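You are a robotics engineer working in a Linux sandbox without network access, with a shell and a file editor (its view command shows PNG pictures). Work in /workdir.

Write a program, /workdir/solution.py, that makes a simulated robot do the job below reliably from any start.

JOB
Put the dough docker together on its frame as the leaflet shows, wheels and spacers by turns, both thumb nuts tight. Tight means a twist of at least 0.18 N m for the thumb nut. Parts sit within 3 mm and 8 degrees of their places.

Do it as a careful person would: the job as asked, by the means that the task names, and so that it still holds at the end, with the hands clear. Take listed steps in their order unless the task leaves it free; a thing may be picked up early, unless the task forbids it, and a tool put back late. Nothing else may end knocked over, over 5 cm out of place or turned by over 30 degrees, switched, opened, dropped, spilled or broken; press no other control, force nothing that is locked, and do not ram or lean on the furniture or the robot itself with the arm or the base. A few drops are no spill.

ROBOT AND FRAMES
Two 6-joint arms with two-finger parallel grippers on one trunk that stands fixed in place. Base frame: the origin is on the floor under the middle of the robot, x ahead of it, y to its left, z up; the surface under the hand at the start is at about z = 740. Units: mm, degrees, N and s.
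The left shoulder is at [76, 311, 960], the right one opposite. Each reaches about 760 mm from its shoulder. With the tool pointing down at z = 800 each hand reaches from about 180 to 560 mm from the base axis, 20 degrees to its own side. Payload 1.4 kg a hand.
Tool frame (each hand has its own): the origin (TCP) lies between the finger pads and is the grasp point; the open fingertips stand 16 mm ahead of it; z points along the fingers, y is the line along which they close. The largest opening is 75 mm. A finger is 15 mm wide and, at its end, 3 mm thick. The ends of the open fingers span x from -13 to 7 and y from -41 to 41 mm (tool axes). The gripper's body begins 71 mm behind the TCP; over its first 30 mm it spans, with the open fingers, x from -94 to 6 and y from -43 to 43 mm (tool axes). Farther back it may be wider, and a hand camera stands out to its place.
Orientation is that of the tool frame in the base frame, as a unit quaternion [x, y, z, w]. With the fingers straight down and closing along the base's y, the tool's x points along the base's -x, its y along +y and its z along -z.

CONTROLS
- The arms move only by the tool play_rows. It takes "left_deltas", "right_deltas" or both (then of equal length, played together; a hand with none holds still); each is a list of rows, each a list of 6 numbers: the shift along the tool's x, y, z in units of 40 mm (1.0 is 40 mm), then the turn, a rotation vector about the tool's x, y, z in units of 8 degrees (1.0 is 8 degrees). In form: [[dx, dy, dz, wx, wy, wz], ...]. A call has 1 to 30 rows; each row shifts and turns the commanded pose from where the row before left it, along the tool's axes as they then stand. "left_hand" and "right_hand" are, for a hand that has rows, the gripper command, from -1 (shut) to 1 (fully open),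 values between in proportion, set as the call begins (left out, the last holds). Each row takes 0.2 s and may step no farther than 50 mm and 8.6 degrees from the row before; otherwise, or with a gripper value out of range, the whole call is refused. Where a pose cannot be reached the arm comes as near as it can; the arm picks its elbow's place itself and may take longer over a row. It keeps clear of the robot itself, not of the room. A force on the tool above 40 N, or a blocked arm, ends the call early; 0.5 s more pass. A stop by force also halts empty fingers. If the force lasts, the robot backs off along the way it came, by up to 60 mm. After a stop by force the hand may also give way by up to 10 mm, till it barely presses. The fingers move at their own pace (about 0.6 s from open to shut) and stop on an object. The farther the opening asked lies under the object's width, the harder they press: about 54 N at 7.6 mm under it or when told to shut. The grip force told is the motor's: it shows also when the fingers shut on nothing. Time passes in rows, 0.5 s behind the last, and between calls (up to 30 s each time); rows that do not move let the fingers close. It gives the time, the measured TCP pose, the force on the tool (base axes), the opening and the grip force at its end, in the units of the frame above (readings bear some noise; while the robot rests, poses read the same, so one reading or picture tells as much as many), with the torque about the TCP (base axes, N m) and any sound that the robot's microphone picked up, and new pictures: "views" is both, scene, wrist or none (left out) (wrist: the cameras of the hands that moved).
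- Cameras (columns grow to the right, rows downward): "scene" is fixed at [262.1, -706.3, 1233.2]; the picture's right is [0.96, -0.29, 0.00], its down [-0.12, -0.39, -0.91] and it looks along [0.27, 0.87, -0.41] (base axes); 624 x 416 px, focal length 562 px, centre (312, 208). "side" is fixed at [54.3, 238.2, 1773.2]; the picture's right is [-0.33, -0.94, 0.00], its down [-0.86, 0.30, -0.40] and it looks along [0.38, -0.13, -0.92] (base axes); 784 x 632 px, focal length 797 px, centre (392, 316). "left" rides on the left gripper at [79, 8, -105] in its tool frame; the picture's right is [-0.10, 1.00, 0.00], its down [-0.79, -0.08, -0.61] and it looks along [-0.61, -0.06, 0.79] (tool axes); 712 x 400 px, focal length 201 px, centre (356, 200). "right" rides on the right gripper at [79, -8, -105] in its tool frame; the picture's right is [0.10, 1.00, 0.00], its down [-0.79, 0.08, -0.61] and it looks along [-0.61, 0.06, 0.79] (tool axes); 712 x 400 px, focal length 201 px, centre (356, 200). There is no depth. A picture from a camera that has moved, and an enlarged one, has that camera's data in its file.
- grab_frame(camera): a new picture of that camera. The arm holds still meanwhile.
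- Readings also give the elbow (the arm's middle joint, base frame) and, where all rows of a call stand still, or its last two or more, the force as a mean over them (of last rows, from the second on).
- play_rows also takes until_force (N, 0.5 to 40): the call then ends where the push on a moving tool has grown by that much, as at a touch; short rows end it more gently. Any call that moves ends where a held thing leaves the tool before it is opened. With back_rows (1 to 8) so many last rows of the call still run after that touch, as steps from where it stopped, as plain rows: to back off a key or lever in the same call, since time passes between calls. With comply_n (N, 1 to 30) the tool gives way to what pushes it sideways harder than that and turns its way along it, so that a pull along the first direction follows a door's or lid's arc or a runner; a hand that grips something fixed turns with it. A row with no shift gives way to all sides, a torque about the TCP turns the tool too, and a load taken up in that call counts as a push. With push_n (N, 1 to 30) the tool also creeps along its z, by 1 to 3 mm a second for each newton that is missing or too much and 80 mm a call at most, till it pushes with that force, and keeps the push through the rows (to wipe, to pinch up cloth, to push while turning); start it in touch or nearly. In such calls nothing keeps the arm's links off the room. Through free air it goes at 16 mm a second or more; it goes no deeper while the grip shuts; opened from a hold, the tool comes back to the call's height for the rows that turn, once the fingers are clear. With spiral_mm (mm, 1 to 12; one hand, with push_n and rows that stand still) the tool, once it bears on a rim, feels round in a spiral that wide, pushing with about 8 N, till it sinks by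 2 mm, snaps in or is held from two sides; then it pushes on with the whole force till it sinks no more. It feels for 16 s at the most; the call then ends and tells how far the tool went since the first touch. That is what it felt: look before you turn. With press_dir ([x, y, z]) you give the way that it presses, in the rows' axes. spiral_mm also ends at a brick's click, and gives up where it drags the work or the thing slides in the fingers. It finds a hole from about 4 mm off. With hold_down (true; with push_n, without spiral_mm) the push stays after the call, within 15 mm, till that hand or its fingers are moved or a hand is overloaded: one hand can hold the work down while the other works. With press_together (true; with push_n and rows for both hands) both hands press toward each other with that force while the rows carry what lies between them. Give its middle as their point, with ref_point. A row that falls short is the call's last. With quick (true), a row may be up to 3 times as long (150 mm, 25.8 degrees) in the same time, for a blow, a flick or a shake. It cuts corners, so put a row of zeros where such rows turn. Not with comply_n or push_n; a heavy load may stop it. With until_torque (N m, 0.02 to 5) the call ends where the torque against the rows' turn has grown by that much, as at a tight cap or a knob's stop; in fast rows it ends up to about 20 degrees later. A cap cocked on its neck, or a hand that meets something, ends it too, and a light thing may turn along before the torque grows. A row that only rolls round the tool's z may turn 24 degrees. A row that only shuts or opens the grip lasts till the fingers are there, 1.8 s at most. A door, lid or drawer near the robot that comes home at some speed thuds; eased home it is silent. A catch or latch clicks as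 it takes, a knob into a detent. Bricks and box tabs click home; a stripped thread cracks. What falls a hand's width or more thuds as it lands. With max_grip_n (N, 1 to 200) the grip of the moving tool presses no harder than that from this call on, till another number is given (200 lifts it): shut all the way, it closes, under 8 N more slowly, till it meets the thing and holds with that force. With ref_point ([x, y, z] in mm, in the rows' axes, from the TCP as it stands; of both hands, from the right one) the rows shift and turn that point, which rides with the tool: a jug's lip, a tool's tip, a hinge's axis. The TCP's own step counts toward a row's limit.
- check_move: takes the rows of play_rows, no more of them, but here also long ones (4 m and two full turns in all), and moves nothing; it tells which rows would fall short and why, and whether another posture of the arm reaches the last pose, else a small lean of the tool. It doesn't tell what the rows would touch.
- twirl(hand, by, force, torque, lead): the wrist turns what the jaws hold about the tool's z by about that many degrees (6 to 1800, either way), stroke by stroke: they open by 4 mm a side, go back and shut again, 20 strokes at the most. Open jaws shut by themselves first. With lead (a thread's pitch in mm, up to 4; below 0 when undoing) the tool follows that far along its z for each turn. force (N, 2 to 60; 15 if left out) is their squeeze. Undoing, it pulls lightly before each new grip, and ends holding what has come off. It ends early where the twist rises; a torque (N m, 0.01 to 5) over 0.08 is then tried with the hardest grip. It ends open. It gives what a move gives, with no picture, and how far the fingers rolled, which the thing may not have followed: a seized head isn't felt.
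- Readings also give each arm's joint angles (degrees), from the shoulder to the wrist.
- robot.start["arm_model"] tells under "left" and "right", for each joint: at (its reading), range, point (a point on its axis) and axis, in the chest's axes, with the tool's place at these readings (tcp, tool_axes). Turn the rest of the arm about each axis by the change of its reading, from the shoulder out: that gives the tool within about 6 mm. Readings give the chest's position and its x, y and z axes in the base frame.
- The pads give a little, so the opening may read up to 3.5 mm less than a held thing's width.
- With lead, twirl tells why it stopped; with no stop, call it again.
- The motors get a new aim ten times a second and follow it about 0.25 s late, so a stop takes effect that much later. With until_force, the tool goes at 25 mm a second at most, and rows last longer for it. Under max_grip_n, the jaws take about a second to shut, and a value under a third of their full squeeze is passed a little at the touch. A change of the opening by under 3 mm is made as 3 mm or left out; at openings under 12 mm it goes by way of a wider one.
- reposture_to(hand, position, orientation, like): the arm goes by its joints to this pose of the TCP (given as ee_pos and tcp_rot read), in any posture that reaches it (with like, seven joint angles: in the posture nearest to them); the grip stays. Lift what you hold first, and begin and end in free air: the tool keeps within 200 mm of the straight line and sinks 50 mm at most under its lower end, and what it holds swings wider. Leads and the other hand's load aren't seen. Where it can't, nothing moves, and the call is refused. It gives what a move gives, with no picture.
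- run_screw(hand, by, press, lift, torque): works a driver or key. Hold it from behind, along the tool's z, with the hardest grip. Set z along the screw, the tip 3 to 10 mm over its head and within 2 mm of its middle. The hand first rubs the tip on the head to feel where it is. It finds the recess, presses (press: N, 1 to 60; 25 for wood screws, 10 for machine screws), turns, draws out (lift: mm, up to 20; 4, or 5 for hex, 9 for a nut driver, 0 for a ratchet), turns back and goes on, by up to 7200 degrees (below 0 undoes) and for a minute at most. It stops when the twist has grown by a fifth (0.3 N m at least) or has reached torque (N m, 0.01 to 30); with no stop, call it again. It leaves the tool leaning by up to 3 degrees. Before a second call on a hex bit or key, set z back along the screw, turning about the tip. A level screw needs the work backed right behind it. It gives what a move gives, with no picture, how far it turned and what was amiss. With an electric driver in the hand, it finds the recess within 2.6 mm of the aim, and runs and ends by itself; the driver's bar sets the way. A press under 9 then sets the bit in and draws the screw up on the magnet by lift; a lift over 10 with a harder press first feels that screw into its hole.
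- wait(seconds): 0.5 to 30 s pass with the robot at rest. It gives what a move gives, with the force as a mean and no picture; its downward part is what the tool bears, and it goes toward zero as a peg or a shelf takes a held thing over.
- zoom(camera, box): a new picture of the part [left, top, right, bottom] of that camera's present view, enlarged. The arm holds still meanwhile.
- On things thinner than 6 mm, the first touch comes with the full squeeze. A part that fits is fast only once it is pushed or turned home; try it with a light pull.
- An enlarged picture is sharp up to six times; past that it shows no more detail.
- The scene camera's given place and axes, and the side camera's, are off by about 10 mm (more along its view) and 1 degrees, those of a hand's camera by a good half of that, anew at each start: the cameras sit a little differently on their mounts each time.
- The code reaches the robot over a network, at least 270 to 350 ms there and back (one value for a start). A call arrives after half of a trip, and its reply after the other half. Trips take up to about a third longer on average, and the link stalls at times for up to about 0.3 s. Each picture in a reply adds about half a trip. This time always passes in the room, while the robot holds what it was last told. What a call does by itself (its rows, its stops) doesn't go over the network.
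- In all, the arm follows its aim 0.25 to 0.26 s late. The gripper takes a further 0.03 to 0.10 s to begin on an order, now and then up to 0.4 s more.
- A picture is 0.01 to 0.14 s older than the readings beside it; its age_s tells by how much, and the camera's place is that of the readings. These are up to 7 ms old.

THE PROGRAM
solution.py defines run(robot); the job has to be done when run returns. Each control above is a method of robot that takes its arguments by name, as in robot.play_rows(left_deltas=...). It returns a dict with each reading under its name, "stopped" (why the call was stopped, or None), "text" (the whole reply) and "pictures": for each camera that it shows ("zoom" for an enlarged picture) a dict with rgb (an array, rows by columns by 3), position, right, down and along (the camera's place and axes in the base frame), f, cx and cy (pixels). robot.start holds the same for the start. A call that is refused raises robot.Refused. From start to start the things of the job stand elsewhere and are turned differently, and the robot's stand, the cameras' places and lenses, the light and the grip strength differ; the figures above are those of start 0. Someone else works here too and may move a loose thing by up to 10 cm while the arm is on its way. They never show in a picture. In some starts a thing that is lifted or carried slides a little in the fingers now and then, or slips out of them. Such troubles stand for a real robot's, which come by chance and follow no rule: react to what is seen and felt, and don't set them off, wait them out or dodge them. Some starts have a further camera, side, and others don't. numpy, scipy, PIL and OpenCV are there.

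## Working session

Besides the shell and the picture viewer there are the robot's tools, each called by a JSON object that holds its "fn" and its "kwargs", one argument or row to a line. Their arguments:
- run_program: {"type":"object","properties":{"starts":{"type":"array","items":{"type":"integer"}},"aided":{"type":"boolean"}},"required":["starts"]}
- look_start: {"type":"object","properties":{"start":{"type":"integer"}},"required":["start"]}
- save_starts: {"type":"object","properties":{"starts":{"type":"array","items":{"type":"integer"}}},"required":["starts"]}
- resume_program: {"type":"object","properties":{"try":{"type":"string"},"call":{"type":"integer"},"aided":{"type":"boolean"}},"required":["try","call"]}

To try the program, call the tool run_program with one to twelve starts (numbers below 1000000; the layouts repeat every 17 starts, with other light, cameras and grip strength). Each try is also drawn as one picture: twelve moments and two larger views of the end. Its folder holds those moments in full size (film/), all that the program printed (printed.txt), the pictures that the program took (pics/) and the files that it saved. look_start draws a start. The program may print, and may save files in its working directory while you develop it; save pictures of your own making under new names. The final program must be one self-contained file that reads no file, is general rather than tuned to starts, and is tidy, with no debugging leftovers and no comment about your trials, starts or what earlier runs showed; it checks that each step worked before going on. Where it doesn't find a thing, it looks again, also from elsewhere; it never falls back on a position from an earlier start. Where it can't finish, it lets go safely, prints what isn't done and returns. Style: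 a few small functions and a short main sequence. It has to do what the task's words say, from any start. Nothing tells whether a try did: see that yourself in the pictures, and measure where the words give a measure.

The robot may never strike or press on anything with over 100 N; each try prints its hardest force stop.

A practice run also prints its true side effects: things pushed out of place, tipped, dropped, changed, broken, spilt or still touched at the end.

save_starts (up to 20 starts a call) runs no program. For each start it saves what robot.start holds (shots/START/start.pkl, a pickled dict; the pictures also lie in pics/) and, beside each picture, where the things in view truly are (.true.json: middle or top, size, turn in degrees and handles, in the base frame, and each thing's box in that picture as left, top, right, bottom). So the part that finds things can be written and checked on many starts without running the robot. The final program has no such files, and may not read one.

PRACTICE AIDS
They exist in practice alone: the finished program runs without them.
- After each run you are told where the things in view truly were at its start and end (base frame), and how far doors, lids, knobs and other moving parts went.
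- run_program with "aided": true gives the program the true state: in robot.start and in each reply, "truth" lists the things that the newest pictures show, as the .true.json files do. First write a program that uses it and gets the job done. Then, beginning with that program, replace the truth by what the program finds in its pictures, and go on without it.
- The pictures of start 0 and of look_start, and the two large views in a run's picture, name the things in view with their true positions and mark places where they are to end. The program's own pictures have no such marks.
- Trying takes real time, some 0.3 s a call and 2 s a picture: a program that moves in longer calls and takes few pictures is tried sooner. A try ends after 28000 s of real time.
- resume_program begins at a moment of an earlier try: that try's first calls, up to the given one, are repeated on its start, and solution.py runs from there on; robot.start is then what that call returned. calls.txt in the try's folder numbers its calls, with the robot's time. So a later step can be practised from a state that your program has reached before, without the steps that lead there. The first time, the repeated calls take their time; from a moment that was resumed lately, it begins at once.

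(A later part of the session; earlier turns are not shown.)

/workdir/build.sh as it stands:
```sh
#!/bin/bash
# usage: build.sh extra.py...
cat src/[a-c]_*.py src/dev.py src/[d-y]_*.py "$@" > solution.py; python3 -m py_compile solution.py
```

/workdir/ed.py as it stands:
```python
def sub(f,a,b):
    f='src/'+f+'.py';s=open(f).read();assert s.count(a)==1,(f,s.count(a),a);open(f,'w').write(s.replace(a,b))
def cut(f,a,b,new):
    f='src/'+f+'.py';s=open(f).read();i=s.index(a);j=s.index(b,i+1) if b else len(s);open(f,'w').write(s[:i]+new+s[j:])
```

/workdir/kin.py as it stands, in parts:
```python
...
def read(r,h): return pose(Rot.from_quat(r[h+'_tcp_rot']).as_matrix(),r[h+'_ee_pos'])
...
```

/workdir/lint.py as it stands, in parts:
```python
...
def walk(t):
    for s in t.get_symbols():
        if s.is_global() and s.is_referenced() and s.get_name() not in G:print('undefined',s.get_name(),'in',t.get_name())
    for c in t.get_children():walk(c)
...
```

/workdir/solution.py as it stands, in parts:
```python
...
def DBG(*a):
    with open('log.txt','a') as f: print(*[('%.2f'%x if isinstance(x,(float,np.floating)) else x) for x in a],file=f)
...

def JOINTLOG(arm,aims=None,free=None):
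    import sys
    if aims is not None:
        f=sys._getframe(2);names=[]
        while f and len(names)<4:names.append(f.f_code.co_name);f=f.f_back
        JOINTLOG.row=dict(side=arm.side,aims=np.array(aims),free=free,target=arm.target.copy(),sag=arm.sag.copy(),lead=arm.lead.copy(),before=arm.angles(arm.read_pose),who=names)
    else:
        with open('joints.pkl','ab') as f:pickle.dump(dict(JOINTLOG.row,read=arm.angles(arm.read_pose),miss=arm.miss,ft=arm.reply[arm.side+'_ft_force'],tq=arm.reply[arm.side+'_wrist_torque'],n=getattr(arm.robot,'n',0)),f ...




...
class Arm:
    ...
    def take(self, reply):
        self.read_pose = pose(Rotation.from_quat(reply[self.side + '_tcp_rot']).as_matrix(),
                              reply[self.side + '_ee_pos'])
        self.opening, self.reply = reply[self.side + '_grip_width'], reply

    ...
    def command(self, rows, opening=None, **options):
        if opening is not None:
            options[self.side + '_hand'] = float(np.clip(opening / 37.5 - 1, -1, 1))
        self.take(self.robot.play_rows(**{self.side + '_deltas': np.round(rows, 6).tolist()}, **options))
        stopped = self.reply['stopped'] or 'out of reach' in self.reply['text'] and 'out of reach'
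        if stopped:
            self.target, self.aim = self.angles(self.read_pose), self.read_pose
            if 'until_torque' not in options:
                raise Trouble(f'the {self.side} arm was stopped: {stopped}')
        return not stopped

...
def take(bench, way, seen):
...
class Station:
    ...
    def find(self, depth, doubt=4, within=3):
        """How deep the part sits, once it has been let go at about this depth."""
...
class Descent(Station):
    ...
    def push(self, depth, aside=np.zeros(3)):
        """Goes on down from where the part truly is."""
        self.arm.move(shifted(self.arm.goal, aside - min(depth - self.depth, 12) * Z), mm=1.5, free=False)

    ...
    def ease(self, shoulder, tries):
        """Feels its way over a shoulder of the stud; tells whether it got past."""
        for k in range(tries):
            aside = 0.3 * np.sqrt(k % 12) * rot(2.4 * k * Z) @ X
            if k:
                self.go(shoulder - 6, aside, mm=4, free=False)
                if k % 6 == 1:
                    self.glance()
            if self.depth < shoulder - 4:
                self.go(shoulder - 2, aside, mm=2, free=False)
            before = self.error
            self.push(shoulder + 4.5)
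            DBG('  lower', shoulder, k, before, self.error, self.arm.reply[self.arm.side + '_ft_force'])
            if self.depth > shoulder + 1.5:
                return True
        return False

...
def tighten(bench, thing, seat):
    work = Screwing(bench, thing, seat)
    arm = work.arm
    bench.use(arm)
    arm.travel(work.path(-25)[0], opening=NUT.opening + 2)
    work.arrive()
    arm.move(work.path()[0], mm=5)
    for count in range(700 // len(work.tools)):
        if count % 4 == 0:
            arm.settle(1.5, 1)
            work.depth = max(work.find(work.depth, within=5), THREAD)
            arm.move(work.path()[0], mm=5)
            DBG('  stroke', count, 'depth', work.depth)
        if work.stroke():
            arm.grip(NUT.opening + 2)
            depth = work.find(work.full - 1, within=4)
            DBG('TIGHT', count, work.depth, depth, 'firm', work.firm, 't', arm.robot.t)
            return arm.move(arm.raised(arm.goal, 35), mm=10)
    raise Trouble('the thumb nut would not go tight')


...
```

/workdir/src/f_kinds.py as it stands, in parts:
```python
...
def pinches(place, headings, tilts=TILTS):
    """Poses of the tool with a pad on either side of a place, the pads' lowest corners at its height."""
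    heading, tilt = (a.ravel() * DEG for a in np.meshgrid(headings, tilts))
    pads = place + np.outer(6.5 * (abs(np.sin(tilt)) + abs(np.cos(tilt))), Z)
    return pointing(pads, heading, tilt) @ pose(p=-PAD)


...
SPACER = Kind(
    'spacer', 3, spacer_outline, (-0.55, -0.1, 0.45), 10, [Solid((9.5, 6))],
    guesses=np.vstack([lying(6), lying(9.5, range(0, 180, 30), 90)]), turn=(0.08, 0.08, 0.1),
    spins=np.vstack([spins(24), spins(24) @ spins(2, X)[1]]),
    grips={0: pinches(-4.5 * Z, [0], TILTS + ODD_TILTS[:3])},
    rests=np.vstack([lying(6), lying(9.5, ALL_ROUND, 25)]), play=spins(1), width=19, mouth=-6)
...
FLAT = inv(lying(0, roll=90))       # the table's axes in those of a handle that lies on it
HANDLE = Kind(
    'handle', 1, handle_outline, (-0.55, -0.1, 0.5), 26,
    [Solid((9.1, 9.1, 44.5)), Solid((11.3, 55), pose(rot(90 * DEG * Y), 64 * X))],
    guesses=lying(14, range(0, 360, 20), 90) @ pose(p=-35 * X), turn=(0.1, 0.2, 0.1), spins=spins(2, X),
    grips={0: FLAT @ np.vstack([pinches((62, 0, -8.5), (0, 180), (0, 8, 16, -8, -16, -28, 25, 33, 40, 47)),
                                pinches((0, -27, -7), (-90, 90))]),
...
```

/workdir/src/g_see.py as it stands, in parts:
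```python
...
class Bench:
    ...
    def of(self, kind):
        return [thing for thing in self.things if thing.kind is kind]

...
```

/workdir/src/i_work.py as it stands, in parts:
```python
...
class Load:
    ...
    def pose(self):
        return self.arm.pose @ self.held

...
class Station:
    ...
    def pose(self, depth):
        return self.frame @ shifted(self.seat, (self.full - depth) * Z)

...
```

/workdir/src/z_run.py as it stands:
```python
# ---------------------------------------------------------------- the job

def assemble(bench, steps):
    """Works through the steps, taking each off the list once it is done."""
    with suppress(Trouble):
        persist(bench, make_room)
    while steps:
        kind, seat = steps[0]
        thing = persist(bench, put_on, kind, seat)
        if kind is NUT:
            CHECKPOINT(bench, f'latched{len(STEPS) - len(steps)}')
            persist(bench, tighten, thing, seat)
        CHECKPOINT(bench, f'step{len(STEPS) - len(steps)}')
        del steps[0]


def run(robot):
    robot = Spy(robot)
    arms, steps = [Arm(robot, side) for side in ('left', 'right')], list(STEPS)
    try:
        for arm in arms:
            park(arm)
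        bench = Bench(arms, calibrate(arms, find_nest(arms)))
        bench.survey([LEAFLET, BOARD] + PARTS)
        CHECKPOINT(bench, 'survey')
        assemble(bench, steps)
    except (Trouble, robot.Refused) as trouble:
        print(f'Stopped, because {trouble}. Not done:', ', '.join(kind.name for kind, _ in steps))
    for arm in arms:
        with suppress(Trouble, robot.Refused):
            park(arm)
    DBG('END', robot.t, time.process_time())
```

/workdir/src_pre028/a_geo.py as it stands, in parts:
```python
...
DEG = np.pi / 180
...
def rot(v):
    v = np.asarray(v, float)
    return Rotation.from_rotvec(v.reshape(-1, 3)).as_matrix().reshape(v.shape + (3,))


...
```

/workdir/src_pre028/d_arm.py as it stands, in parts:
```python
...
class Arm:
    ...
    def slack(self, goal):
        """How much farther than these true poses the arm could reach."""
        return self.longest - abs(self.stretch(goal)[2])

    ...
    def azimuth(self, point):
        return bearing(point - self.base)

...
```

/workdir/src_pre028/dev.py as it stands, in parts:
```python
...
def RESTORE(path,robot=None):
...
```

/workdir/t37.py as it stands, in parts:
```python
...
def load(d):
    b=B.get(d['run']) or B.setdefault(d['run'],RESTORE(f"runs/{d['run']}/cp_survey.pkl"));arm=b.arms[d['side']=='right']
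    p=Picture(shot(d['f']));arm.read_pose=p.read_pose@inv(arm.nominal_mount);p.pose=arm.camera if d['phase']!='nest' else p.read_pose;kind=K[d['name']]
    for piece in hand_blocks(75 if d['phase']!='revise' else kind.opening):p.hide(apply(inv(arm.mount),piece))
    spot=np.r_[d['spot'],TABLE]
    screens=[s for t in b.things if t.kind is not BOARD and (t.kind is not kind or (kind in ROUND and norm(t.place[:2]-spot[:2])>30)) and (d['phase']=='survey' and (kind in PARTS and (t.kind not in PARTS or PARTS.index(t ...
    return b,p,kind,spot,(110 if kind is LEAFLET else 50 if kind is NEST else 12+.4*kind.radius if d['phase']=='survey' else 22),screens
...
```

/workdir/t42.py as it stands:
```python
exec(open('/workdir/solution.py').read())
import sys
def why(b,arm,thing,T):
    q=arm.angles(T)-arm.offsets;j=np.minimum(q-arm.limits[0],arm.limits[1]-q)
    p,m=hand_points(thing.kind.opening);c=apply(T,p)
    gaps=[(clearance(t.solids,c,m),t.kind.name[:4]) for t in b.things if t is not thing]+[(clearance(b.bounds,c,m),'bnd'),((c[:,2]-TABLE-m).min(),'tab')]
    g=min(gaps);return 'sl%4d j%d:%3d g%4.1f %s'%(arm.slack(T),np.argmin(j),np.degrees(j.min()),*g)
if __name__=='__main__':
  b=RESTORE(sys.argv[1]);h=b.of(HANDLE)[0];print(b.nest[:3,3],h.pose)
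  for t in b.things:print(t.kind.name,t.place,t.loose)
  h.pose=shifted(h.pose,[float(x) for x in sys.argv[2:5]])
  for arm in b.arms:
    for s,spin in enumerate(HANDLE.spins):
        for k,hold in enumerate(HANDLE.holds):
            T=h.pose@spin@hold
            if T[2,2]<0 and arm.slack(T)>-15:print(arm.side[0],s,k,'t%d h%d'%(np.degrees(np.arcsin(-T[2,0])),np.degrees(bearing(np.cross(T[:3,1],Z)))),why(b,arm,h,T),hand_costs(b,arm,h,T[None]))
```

View /workdir/shots/9/pics/000_side.png

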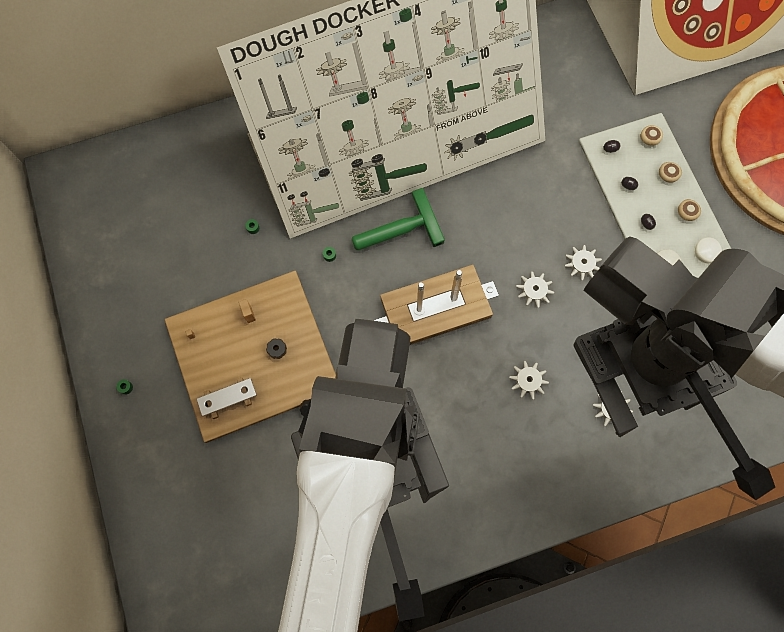

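```bash
cd /workdir && python3 -c "
import json
for t in json.load(open('shots/9/pics/000_side.true.json')) if isinstance(json.load(open('shots/9/pics/000_side.true.json')),list) else json.load(open('shots/9/pics/000_side.true.json')).get('things'): print({k:v for k,v in t.items() if k!='box'})
"; ls runs/012_start9; python3 t42.py runs/012_start9/cp_survey.pkl 0 0 0
```

```text
{'name': 'spiked wheel', 'centre': [414.0, -96.0, 746.0], 'size': [55.0, 53.0, 12.0], 'yaw': 27.0, 'tilt': 0, 'foot_top_z': [740.0, 752.0]}
{'name': 'spacer ring', 'centre': [765.0, 206.0, 746.0], 'size': [19.0, 18.0, 12.0], 'yaw': -82.0, 'tilt': 0, 'foot_top_z': [740.0, 752.0]}
{'name': 'spiked wheel', 'centre': [536.0, -155.0, 746.0], 'size': [55.0, 53.0, 12.0], 'yaw': 96.0, 'tilt': 0, 'foot_top_z': [740.0, 752.0]}
{'name': 'spacer ring', 'centre': [685.0, 111.0, 746.0], 'size': [19.0, 18.0, 12.0], 'yaw': -82.0, 'tilt': 0, 'foot_top_z': [740.0, 752.0]}
{'name': 'spiked wheel', 'centre': [340.0, -190.0, 746.0], 'size': [55.0, 53.0, 12.0], 'yaw': 133.0, 'tilt': 0, 'foot_top_z': [740.0, 752.0]}
{'name': 'spacer ring', 'centre': [589.0, 441.0, 746.0], 'size': [19.0, 18.0, 12.0], 'yaw': 177.0, 'tilt': 0, 'foot_top_z': [740.0, 752.0]}
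{'name': 'spiked wheel', 'centre': [551.0, -236.0, 746.0], 'size': [55.0, 53.0, 12.0], 'yaw': -62.0, 'tilt': 0, 'foot_top_z': [740.0, 752.0]}
{'name': 'docker handle', 'centre': [689.0, 10.0, 751.0], 'size': [128.0, 23.0, 89.0], 'yaw': 92.0, 'tilt': 87, 'foot_top_z': [738.0, 765.0]}
{'name': 'side plate', 'centre': [524.0, 307.0, 761.0], 'size': [78.0, 26.0, 5.0], 'yaw': -87.0, 'tilt': 0, 'foot_top_z': [759.0, 764.0]}
{'name': 'thumb nut', 'centre': [475.0, 204.0, 753.0], 'size': [28.0, 27.0, 15.0], 'yaw': -128.0, 'tilt': 56, 'foot_top_z': [733.0, 773.0]}
{'name': 'thumb nut', 'centre': [568.0, 224.0, 757.0], 'size': [28.0, 27.0, 15.0], 'yaw': -113.0, 'tilt': 0, 'foot_top_z': [750.0, 765.0]}
{'name': 'dough docker frame', 'centre': [557.0, -10.0, 810.0], 'size': [78.0, 26.0, 112.0], 'yaw': -90.0, 'tilt': 0, 'foot_top_z': [754.0, 866.0]}
{'name': 'mozzarella slice', 'centre': [510.0, -348.0, 754.0], 'size': [38.0, 36.0, 13.0], 'yaw': -30.0, 'tilt': 0, 'foot_top_z': [748.0, 761.0]}
{'name': 'parts board', 'centre': [577.0, 260.0, 762.0], 'size': [200.0, 190.0, 43.0], 'yaw': -87.0, 'tilt': 0, 'foot_top_z': [740.0, 783.0]}
{'name': 'mozzarella slice', 'centre': [507.0, -412.0, 754.0], 'size': [38.0, 36.0, 13.0], 'yaw': 30.0, 'tilt': 0, 'foot_top_z': [748.0, 761.0]}
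{'name': 'black olive', 'centre': [576.0, -348.0, 757.0], 'size': [25.0, 19.0, 18.0], 'yaw': 7.0, 'tilt': 0, 'foot_top_z': [748.0, 766.0]}
calls.txt
cp_survey.pkl
film
film.png
log.txt
pics
printed.txt
solution.py
v001_id_frame.jpg
v002_id_frame.jpg
v003_id_leafl.jpg
v004_id_board.jpg
v005_id_handl.jpg
v006_id_wheel.jpg
v007_id_wheel.jpg
v008_id_wheel.jpg
v009_id_wheel.jpg
v010_id_space.jpg
v011_id_space.jpg
v012_id_space.jpg
v013_id_thumb.jpg
v014_id_thumb.jpg
v015_id_side .jpg
vmap.pkl
[547.65 -11.52 759.  ] [[ -0.    -0.02   1.   674.9 ]
 [  1.     0.03   0.01 -43.37]
 [ -0.03   1.     0.02 754.59]
 [  0.     0.     0.     1.  ]]
frame [547.65 -11.52 759.  ] False
leaflet [732.38 -52.1  741.02] False
board [565.72 257.47 750.13] False
handle [674.9  -43.37 754.59] True
wheel [ 329.24 -190.95  746.1 ] True
wheel [403.88 -97.02 746.11] True
wheel [ 524.   -154.91  746.07] True
wheel [ 538.77 -236.25  746.13] True
spacer [751.39 203.05 746.18] True
spacer [672.44 108.8  746.22] True
spacer [579.54 438.06 746.05] True
thumb nut [461.52 203.99 751.19] True
thumb nut [557.99 221.51 759.7 ] True
side plate [514.64 305.22 761.79] True
r 0 38 t52 h0 sl  -4 j2: 17 g-12.0 fram [inf]
r 0 53 t47 h15 sl  -8 j2: 10 g-7.7 fram [inf]
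r 0 57 t51 h15 sl   4 j2: 32 g-11.9 fram [inf]
```

```bash
cd /workdir && cat > t44.py <<'E'
exec(open('/workdir/t42.py').read().split("if __name__")[0])
b=RESTORE('runs/012_start9/cp_survey.pkl');h=b.of(HANDLE)[0]
print([a.base for a in b.arms],[np.degrees(a.offsets) for a in b.arms],np.degrees(b.arms[0].limits))
L=b.arms[0]
for x in (62,85,100):
  for roll in (-45,-35,-25,-15,15,25,35,45):
    for head in (0,180):
      for tilt in (0,15,28,-15,-28):
        for dz in (-8.5,):
          hold=FLAT@pose(rot(roll*DEG*X))@pinches((x,0,-7),[head],[tilt])[0]
          for spin in HANDLE.spins:
            T=h.pose@spin@hold
            for arm in b.arms:
              if T[2,2]<0 and arm.slack(T)>-3 and T[2,3]>745:print(arm.side[0],x,'roll',roll,'head',head,'tilt',tilt,why(b,arm,h,T))
s=b.of(SPACER)[0];print(s.place)
for place in ((0,0,-4.5),(-4,0,-4.5),(-4,0,0),(-6,0,0),(-4,0,2),(-6,0,2)):
  for tilt in (47,51,53,55,57):
    T=pose(rot(L.azimuth(s.place)*Z),s.place)@pinches(np.array(place,float),[0],[tilt])[0]
    print(place,tilt,why(b,L,s,T))
E
python3 t44.py
```

```text
[array([ 59.78, 300.02,   0.  ]), array([  60.02, -299.98,    0.  ])] [array([-0.56,  0.68,  0.44,  2.14, -1.03,  0.82]), array([ 0.18,  0.01,  0.91,  1.02,  0.32, -2.48])] [[-148.  -88.    2.  -88.    2. -118.]
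 [ 173.  118.  175.   88.  178.  118.]]Traceback (most recent call last):
  File "/workdir/t44.py", line 14, in <module>
    if T[2,2]<0 and arm.slack(T)>-3 and T[2,3]>745:print(arm.side[0],x,'roll',roll,'head',head,'tilt',tilt,why(b,arm,h,T))
       ~^^^^^
IndexError: index 2 is out of bounds for axis 0 with size 1
```

```bash
cd /workdir && sed -i 's/hold=FLAT@pose/hold=FLAT[0]@pose/' t44.py && python3 t44.py
```

```text
[array([ 59.78, 300.02,   0.  ]), array([  60.02, -299.98,    0.  ])] [array([-0.56,  0.68,  0.44,  2.14, -1.03,  0.82]), array([ 0.18,  0.01,  0.91,  1.02,  0.32, -2.48])] [[-148.  -88.    2.  -88.    2. -118.]
 [ 173.  118.  175.   88.  178.  118.]]
l 62 roll -45 head 0 tilt 0 sl  37 j5:  9 g-4.4 tab
l 62 roll -45 head 0 tilt 15 sl  12 j5:  2 g-3.7 tab
r 62 roll -45 head 0 tilt 15 sl   4 j2: 32 g-3.7 tab
r 62 roll -45 head 0 tilt 28 sl  25 j1: 42 g-5.5 fram
l 62 roll -45 head 0 tilt -15 sl  47 j5: 13 g-4.3 tab
l 62 roll -45 head 0 tilt -28 sl  42 j5: 15 g-10.6 tab
r 62 roll -45 head 180 tilt 0 sl  15 j5:  5 g-4.3 tab
l 62 roll -45 head 180 tilt 15 sl  28 j1: 44 g-3.8 tab
l 62 roll -45 head 180 tilt 28 sl  46 j5: 46 g-3.4 tab
r 62 roll -45 head 180 tilt -15 sl  29 j5:  9 g-4.1 tab
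r 62 roll -45 head 180 tilt -28 sl  28 j5: 12 g-4.2 tab
l 62 roll -35 head 0 tilt 0 sl   9 j5:  7 g-2.7 tab
r 62 roll -35 head 0 tilt 28 sl   0 j2: 25 g-1.6 tab
l 62 roll -35 head 0 tilt -15 sl  22 j5: 11 g-2.6 tab
l 62 roll -35 head 0 tilt -28 sl  21 j5: 13 g-2.6 tab
l 62 roll -35 head 180 tilt 15 sl   0 j2: 28 g-2.1 tab
l 62 roll -35 head 180 tilt 28 sl  20 j1: 44 g-1.6 tab
r 62 roll -35 head 180 tilt -15 sl   3 j5:  7 g-2.4 tab
r 62 roll -35 head 180 tilt -28 sl   6 j5:  9 g-2.4 tab
l 85 roll -45 head 0 tilt 0 sl  47 j5: 10 g-5.0 tab
l 85 roll -45 head 0 tilt 15 sl  24 j5:  4 g-6.3 fram
r 85 roll -45 head 0 tilt 28 sl  14 j1: 38 g-4.1 tab
l 85 roll -45 head 0 tilt -15 sl  55 j5: 14 g-5.0 tab
l 85 roll -45 head 0 tilt -28 sl  48 j5: 16 g-11.2 tab
l 85 roll -45 head 180 tilt 0 sl   6 j2: 35 g-4.9 tab
r 85 roll -45 head 180 tilt 0 sl   3 j5:  3 g-4.9 tab
l 85 roll -45 head 180 tilt 15 sl  39 j5: 47 g-4.5 tab
l 85 roll -45 head 180 tilt 28 sl  56 j5: 44 g-4.2 fram
r 85 roll -45 head 180 tilt -15 sl  19 j5:  8 g-4.7 tab
r 85 roll -45 head 180 tilt -28 sl  19 j5: 10 g-4.8 tab
l 85 roll -35 head 0 tilt 0 sl  18 j5:  9 g-3.3 tab
l 85 roll -35 head 0 tilt -15 sl  29 j5: 13 g-3.3 tab
l 85 roll -35 head 0 tilt -28 sl  27 j5: 15 g-3.2 tab
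l 85 roll -35 head 180 tilt 15 sl  11 j2: 40 g-2.7 tab
l 85 roll -35 head 180 tilt 28 sl  29 j5: 46 g-2.3 tab
r 85 roll -35 head 180 tilt -28 sl  -1 j5:  8 g-3.1 tab
l 85 roll -25 head 0 tilt -15 sl  -1 j5: 12 g-1.1 tab
l 85 roll -25 head 0 tilt -28 sl   0 j5: 14 g-1.0 tab
l 85 roll -25 head 180 tilt 28 sl  -2 j2: 20 g 0.0 tab
l 100 roll -45 head 0 tilt 0 sl  53 j5: 11 g-5.4 tab
l 100 roll -45 head 0 tilt 15 sl  32 j5:  5 g-4.8 tab
l 100 roll -45 head 0 tilt 28 sl   0 j5: -2 g-4.5 tab
r 100 roll -45 head 0 tilt 28 sl   6 j2: 34 g-4.5 tab
l 100 roll -45 head 0 tilt -15 sl  59 j5: 15 g-5.4 tab
l 100 roll -45 head 0 tilt -28 sl  52 j5: 17 g-11.7 tab
l 100 roll -45 head 180 tilt 0 sl  14 j1: 40 g-5.4 tab
l 100 roll -45 head 180 tilt 15 sl  45 j5: 46 g-4.9 tab
l 100 roll -45 head 180 tilt 28 sl  61 j5: 43 g-4.5 tab
r 100 roll -45 head 180 tilt -15 sl  12 j5:  7 g-5.1 tab
r 100 roll -45 head 180 tilt -28 sl  13 j5:  9 g-5.2 tab
l 100 roll -35 head 0 tilt 0 sl  24 j5: 10 g-3.7 tab
l 100 roll -35 head 0 tilt 15 sl   1 j5:  4 g-3.0 tab
l 100 roll -35 head 0 tilt -15 sl  34 j5: 14 g-3.7 tab
l 100 roll -35 head 0 tilt -28 sl  30 j5: 16 g-6.0 boar
l 100 roll -35 head 180 tilt 15 sl  17 j1: 44 g-3.1 tab
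l 100 roll -35 head 180 tilt 28 sl  34 j5: 45 g-2.7 tab
l 100 roll -25 head 0 tilt -15 sl   2 j5: 13 g-1.5 tab
l 100 roll -25 head 0 tilt -28 sl   2 j5: 15 g-4.4 boar
l 100 roll -25 head 180 tilt 28 sl   1 j2: 29 g-0.4 tab
[751.39 203.05 746.18]
(0, 0, -4.5) 47 sl -15 j2: 11 g-7.5 boar
(0, 0, -4.5) 51 sl  -1 j2: 23 g-7.8 boar
(0, 0, -4.5) 53 sl   4 j2: 32 g-7.8 boar
(0, 0, -4.5) 55 sl  10 j1: 38 g-11.6 tab
(0, 0, -4.5) 57 sl  15 j1: 40 g-16.3 tab
(-4, 0, -4.5) 47 sl -11 j2: 11 g-7.1 boar
(-4, 0, -4.5) 51 sl   2 j2: 30 g-7.5 boar
(-4, 0, -4.5) 53 sl   8 j2: 37 g-7.6 boar
(-4, 0, -4.5) 55 sl  14 j1: 40 g-11.6 tab
(-4, 0, -4.5) 57 sl  19 j1: 41 g-16.3 tab
(-4, 0, 0) 47 sl -11 j2: 11 g-7.1 boar
(-4, 0, 0) 51 sl   2 j2: 30 g-7.5 boar
(-4, 0, 0) 53 sl   8 j2: 37 g-7.6 boar
(-4, 0, 0) 55 sl  14 j1: 40 g-7.7 boar
(-4, 0, 0) 57 sl  20 j1: 42 g-11.8 tab
(-6, 0, 0) 47 sl  -9 j2: 11 g-7.5 boar
(-6, 0, 0) 51 sl   4 j2: 32 g-7.8 boar
(-6, 0, 0) 53 sl  10 j2: 39 g-7.7 boar
(-6, 0, 0) 55 sl  16 j1: 41 g-7.7 boar
(-6, 0, 0) 57 sl  22 j1: 42 g-11.8 tab
(-4, 0, 2) 47 sl -11 j2: 11 g-7.1 boar
(-4, 0, 2) 51 sl   2 j2: 30 g-7.5 boar
(-4, 0, 2) 53 sl   8 j2: 37 g-7.6 boar
(-4, 0, 2) 55 sl  14 j1: 41 g-7.7 boar
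(-4, 0, 2) 57 sl  20 j1: 42 g-9.8 tab
(-6, 0, 2) 47 sl  -9 j2: 11 g-7.5 boar
(-6, 0, 2) 51 sl   4 j2: 32 g-7.6 boar
(-6, 0, 2) 53 sl  10 j2: 39 g-7.7 boar
(-6, 0, 2) 55 sl  16 j1: 41 g-7.7 boar
(-6, 0, 2) 57 sl  22 j1: 43 g-9.8 tab
```

```bash
cd /workdir && cat > e1.py <<'E'
from ed import *
sub('d_arm',"""        self.take(self.robot.play_rows(**{self.side + '_deltas': np.round(rows, 6).tolist()}, **options))
        stopped = self.reply['stopped'] or 'out of reach' in self.reply['text'] and 'out of reach'
""","""        try:
            self.take(self.robot.play_rows(**{self.side + '_deltas': np.round(rows, 6).tolist()}, **options))
            stopped = self.reply['stopped'] or 'out of reach' in self.reply['text'] and 'out of reach'
        except self.robot.Refused as refusal:
            stopped = refusal
""")
sub('i_work',"""            before = self.error
            self.push(shoulder + 4.5)
            DBG('  lower', shoulder, k, before, self.error,""","""            DBG('  before', self.error)
            self.push(shoulder + 4.5)
            DBG('  lower', shoulder, k, self.error,""")
sub('j_nut',"""            depth = work.find(work.full - 1, within=4)
            DBG('TIGHT', count, work.depth, depth, 'firm',""","""            work.find(work.full - 1, within=4)
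            DBG('TIGHT', count, work.depth, 'firm',""")
E
python3 e1.py && cat > strip.py <<'E'
"""builds the final solution.py (no dev code)"""
import ast,glob,re,sys
text=''.join(open(f).read() for f in sorted(glob.glob('src/[a-z]_*.py')))
lines=text.split('\n');drop=set()
for n in ast.walk(ast.parse(text)):
    c=getattr(n,'value',None)
    if isinstance(n,(ast.Expr,ast.Assign)) and isinstance(c,ast.Call) and getattr(c.func,'id','') in('DBG','SHOW','CHECKPOINT','JOINTLOG','PROBE','Spy'):
        drop|=set(range(n.lineno-1,n.end_lineno))
out='\n'.join(l for i,l in enumerate(lines) if i not in drop)
out=re.sub(r'\n{4,}','\n\n\n',out).rstrip()+'\n'
compile(out,'solution.py','exec')
open(sys.argv[1] if len(sys.argv)>1 else 'solution.py','w').write(out)
E
python3 strip.py && python3 lint.py; wc solution.py; ./build.sh src/z_run.py; cat lint.py | head -30
```

```text
unknown attrs ['Refused', 'play_rows', 'start', 'x']
unused defs ['run']
unused globals ['run']
long lines []
 1752 10440 80764 solution.py
import ast,builtins,sys,re
src=open(sys.argv[1] if len(sys.argv)>1 else 'solution.py').read();tree=ast.parse(src)
import symtable
top=symtable.symtable(src,'s','exec');G={s.get_name() for s in top.get_symbols() if s.is_assigned() or s.is_imported() or s.is_namespace()}|set(dir(builtins))
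def walk(t):
    for s in t.get_symbols():
        if s.is_global() and s.is_referenced() and s.get_name() not in G:print('undefined',s.get_name(),'in',t.get_name())
    for c in t.get_children():walk(c)
walk(top)
defs=set();used=set()
for n in ast.walk(tree):
    if isinstance(n,(ast.FunctionDef,ast.ClassDef)):defs.add(n.name)
    if isinstance(n,ast.Attribute):(defs if isinstance(n.ctx,ast.Store) else used).add(n.attr)
    if isinstance(n,ast.AnnAssign):defs.add(n.target.id)
names={n.id for n in ast.walk(tree) if isinstance(n,ast.Name) and isinstance(n.ctx,ast.Load)}
import numpy as np,cv2,scipy.ndimage as nd
from scipy.spatial.transform import Rotation
known=set(dir(np))|set(dir(np.ndarray))|set(dir(cv2))|set(dir(nd))|set(dir(Rotation))|set(dir(list))|set(dir(dict))|set(dir(str))|set(dir(np.linalg))
print('unknown attrs',sorted(used-defs-known))
print('unused defs',sorted(d for d in defs if d not in used and d not in names and not d.startswith('__')))
print('unused globals',sorted(g for g in G-set(dir(builtins)) if g not in names))
print('long lines',[i+1 for i,l in enumerate(src.split('\n')) if len(l)>120][:40])
```

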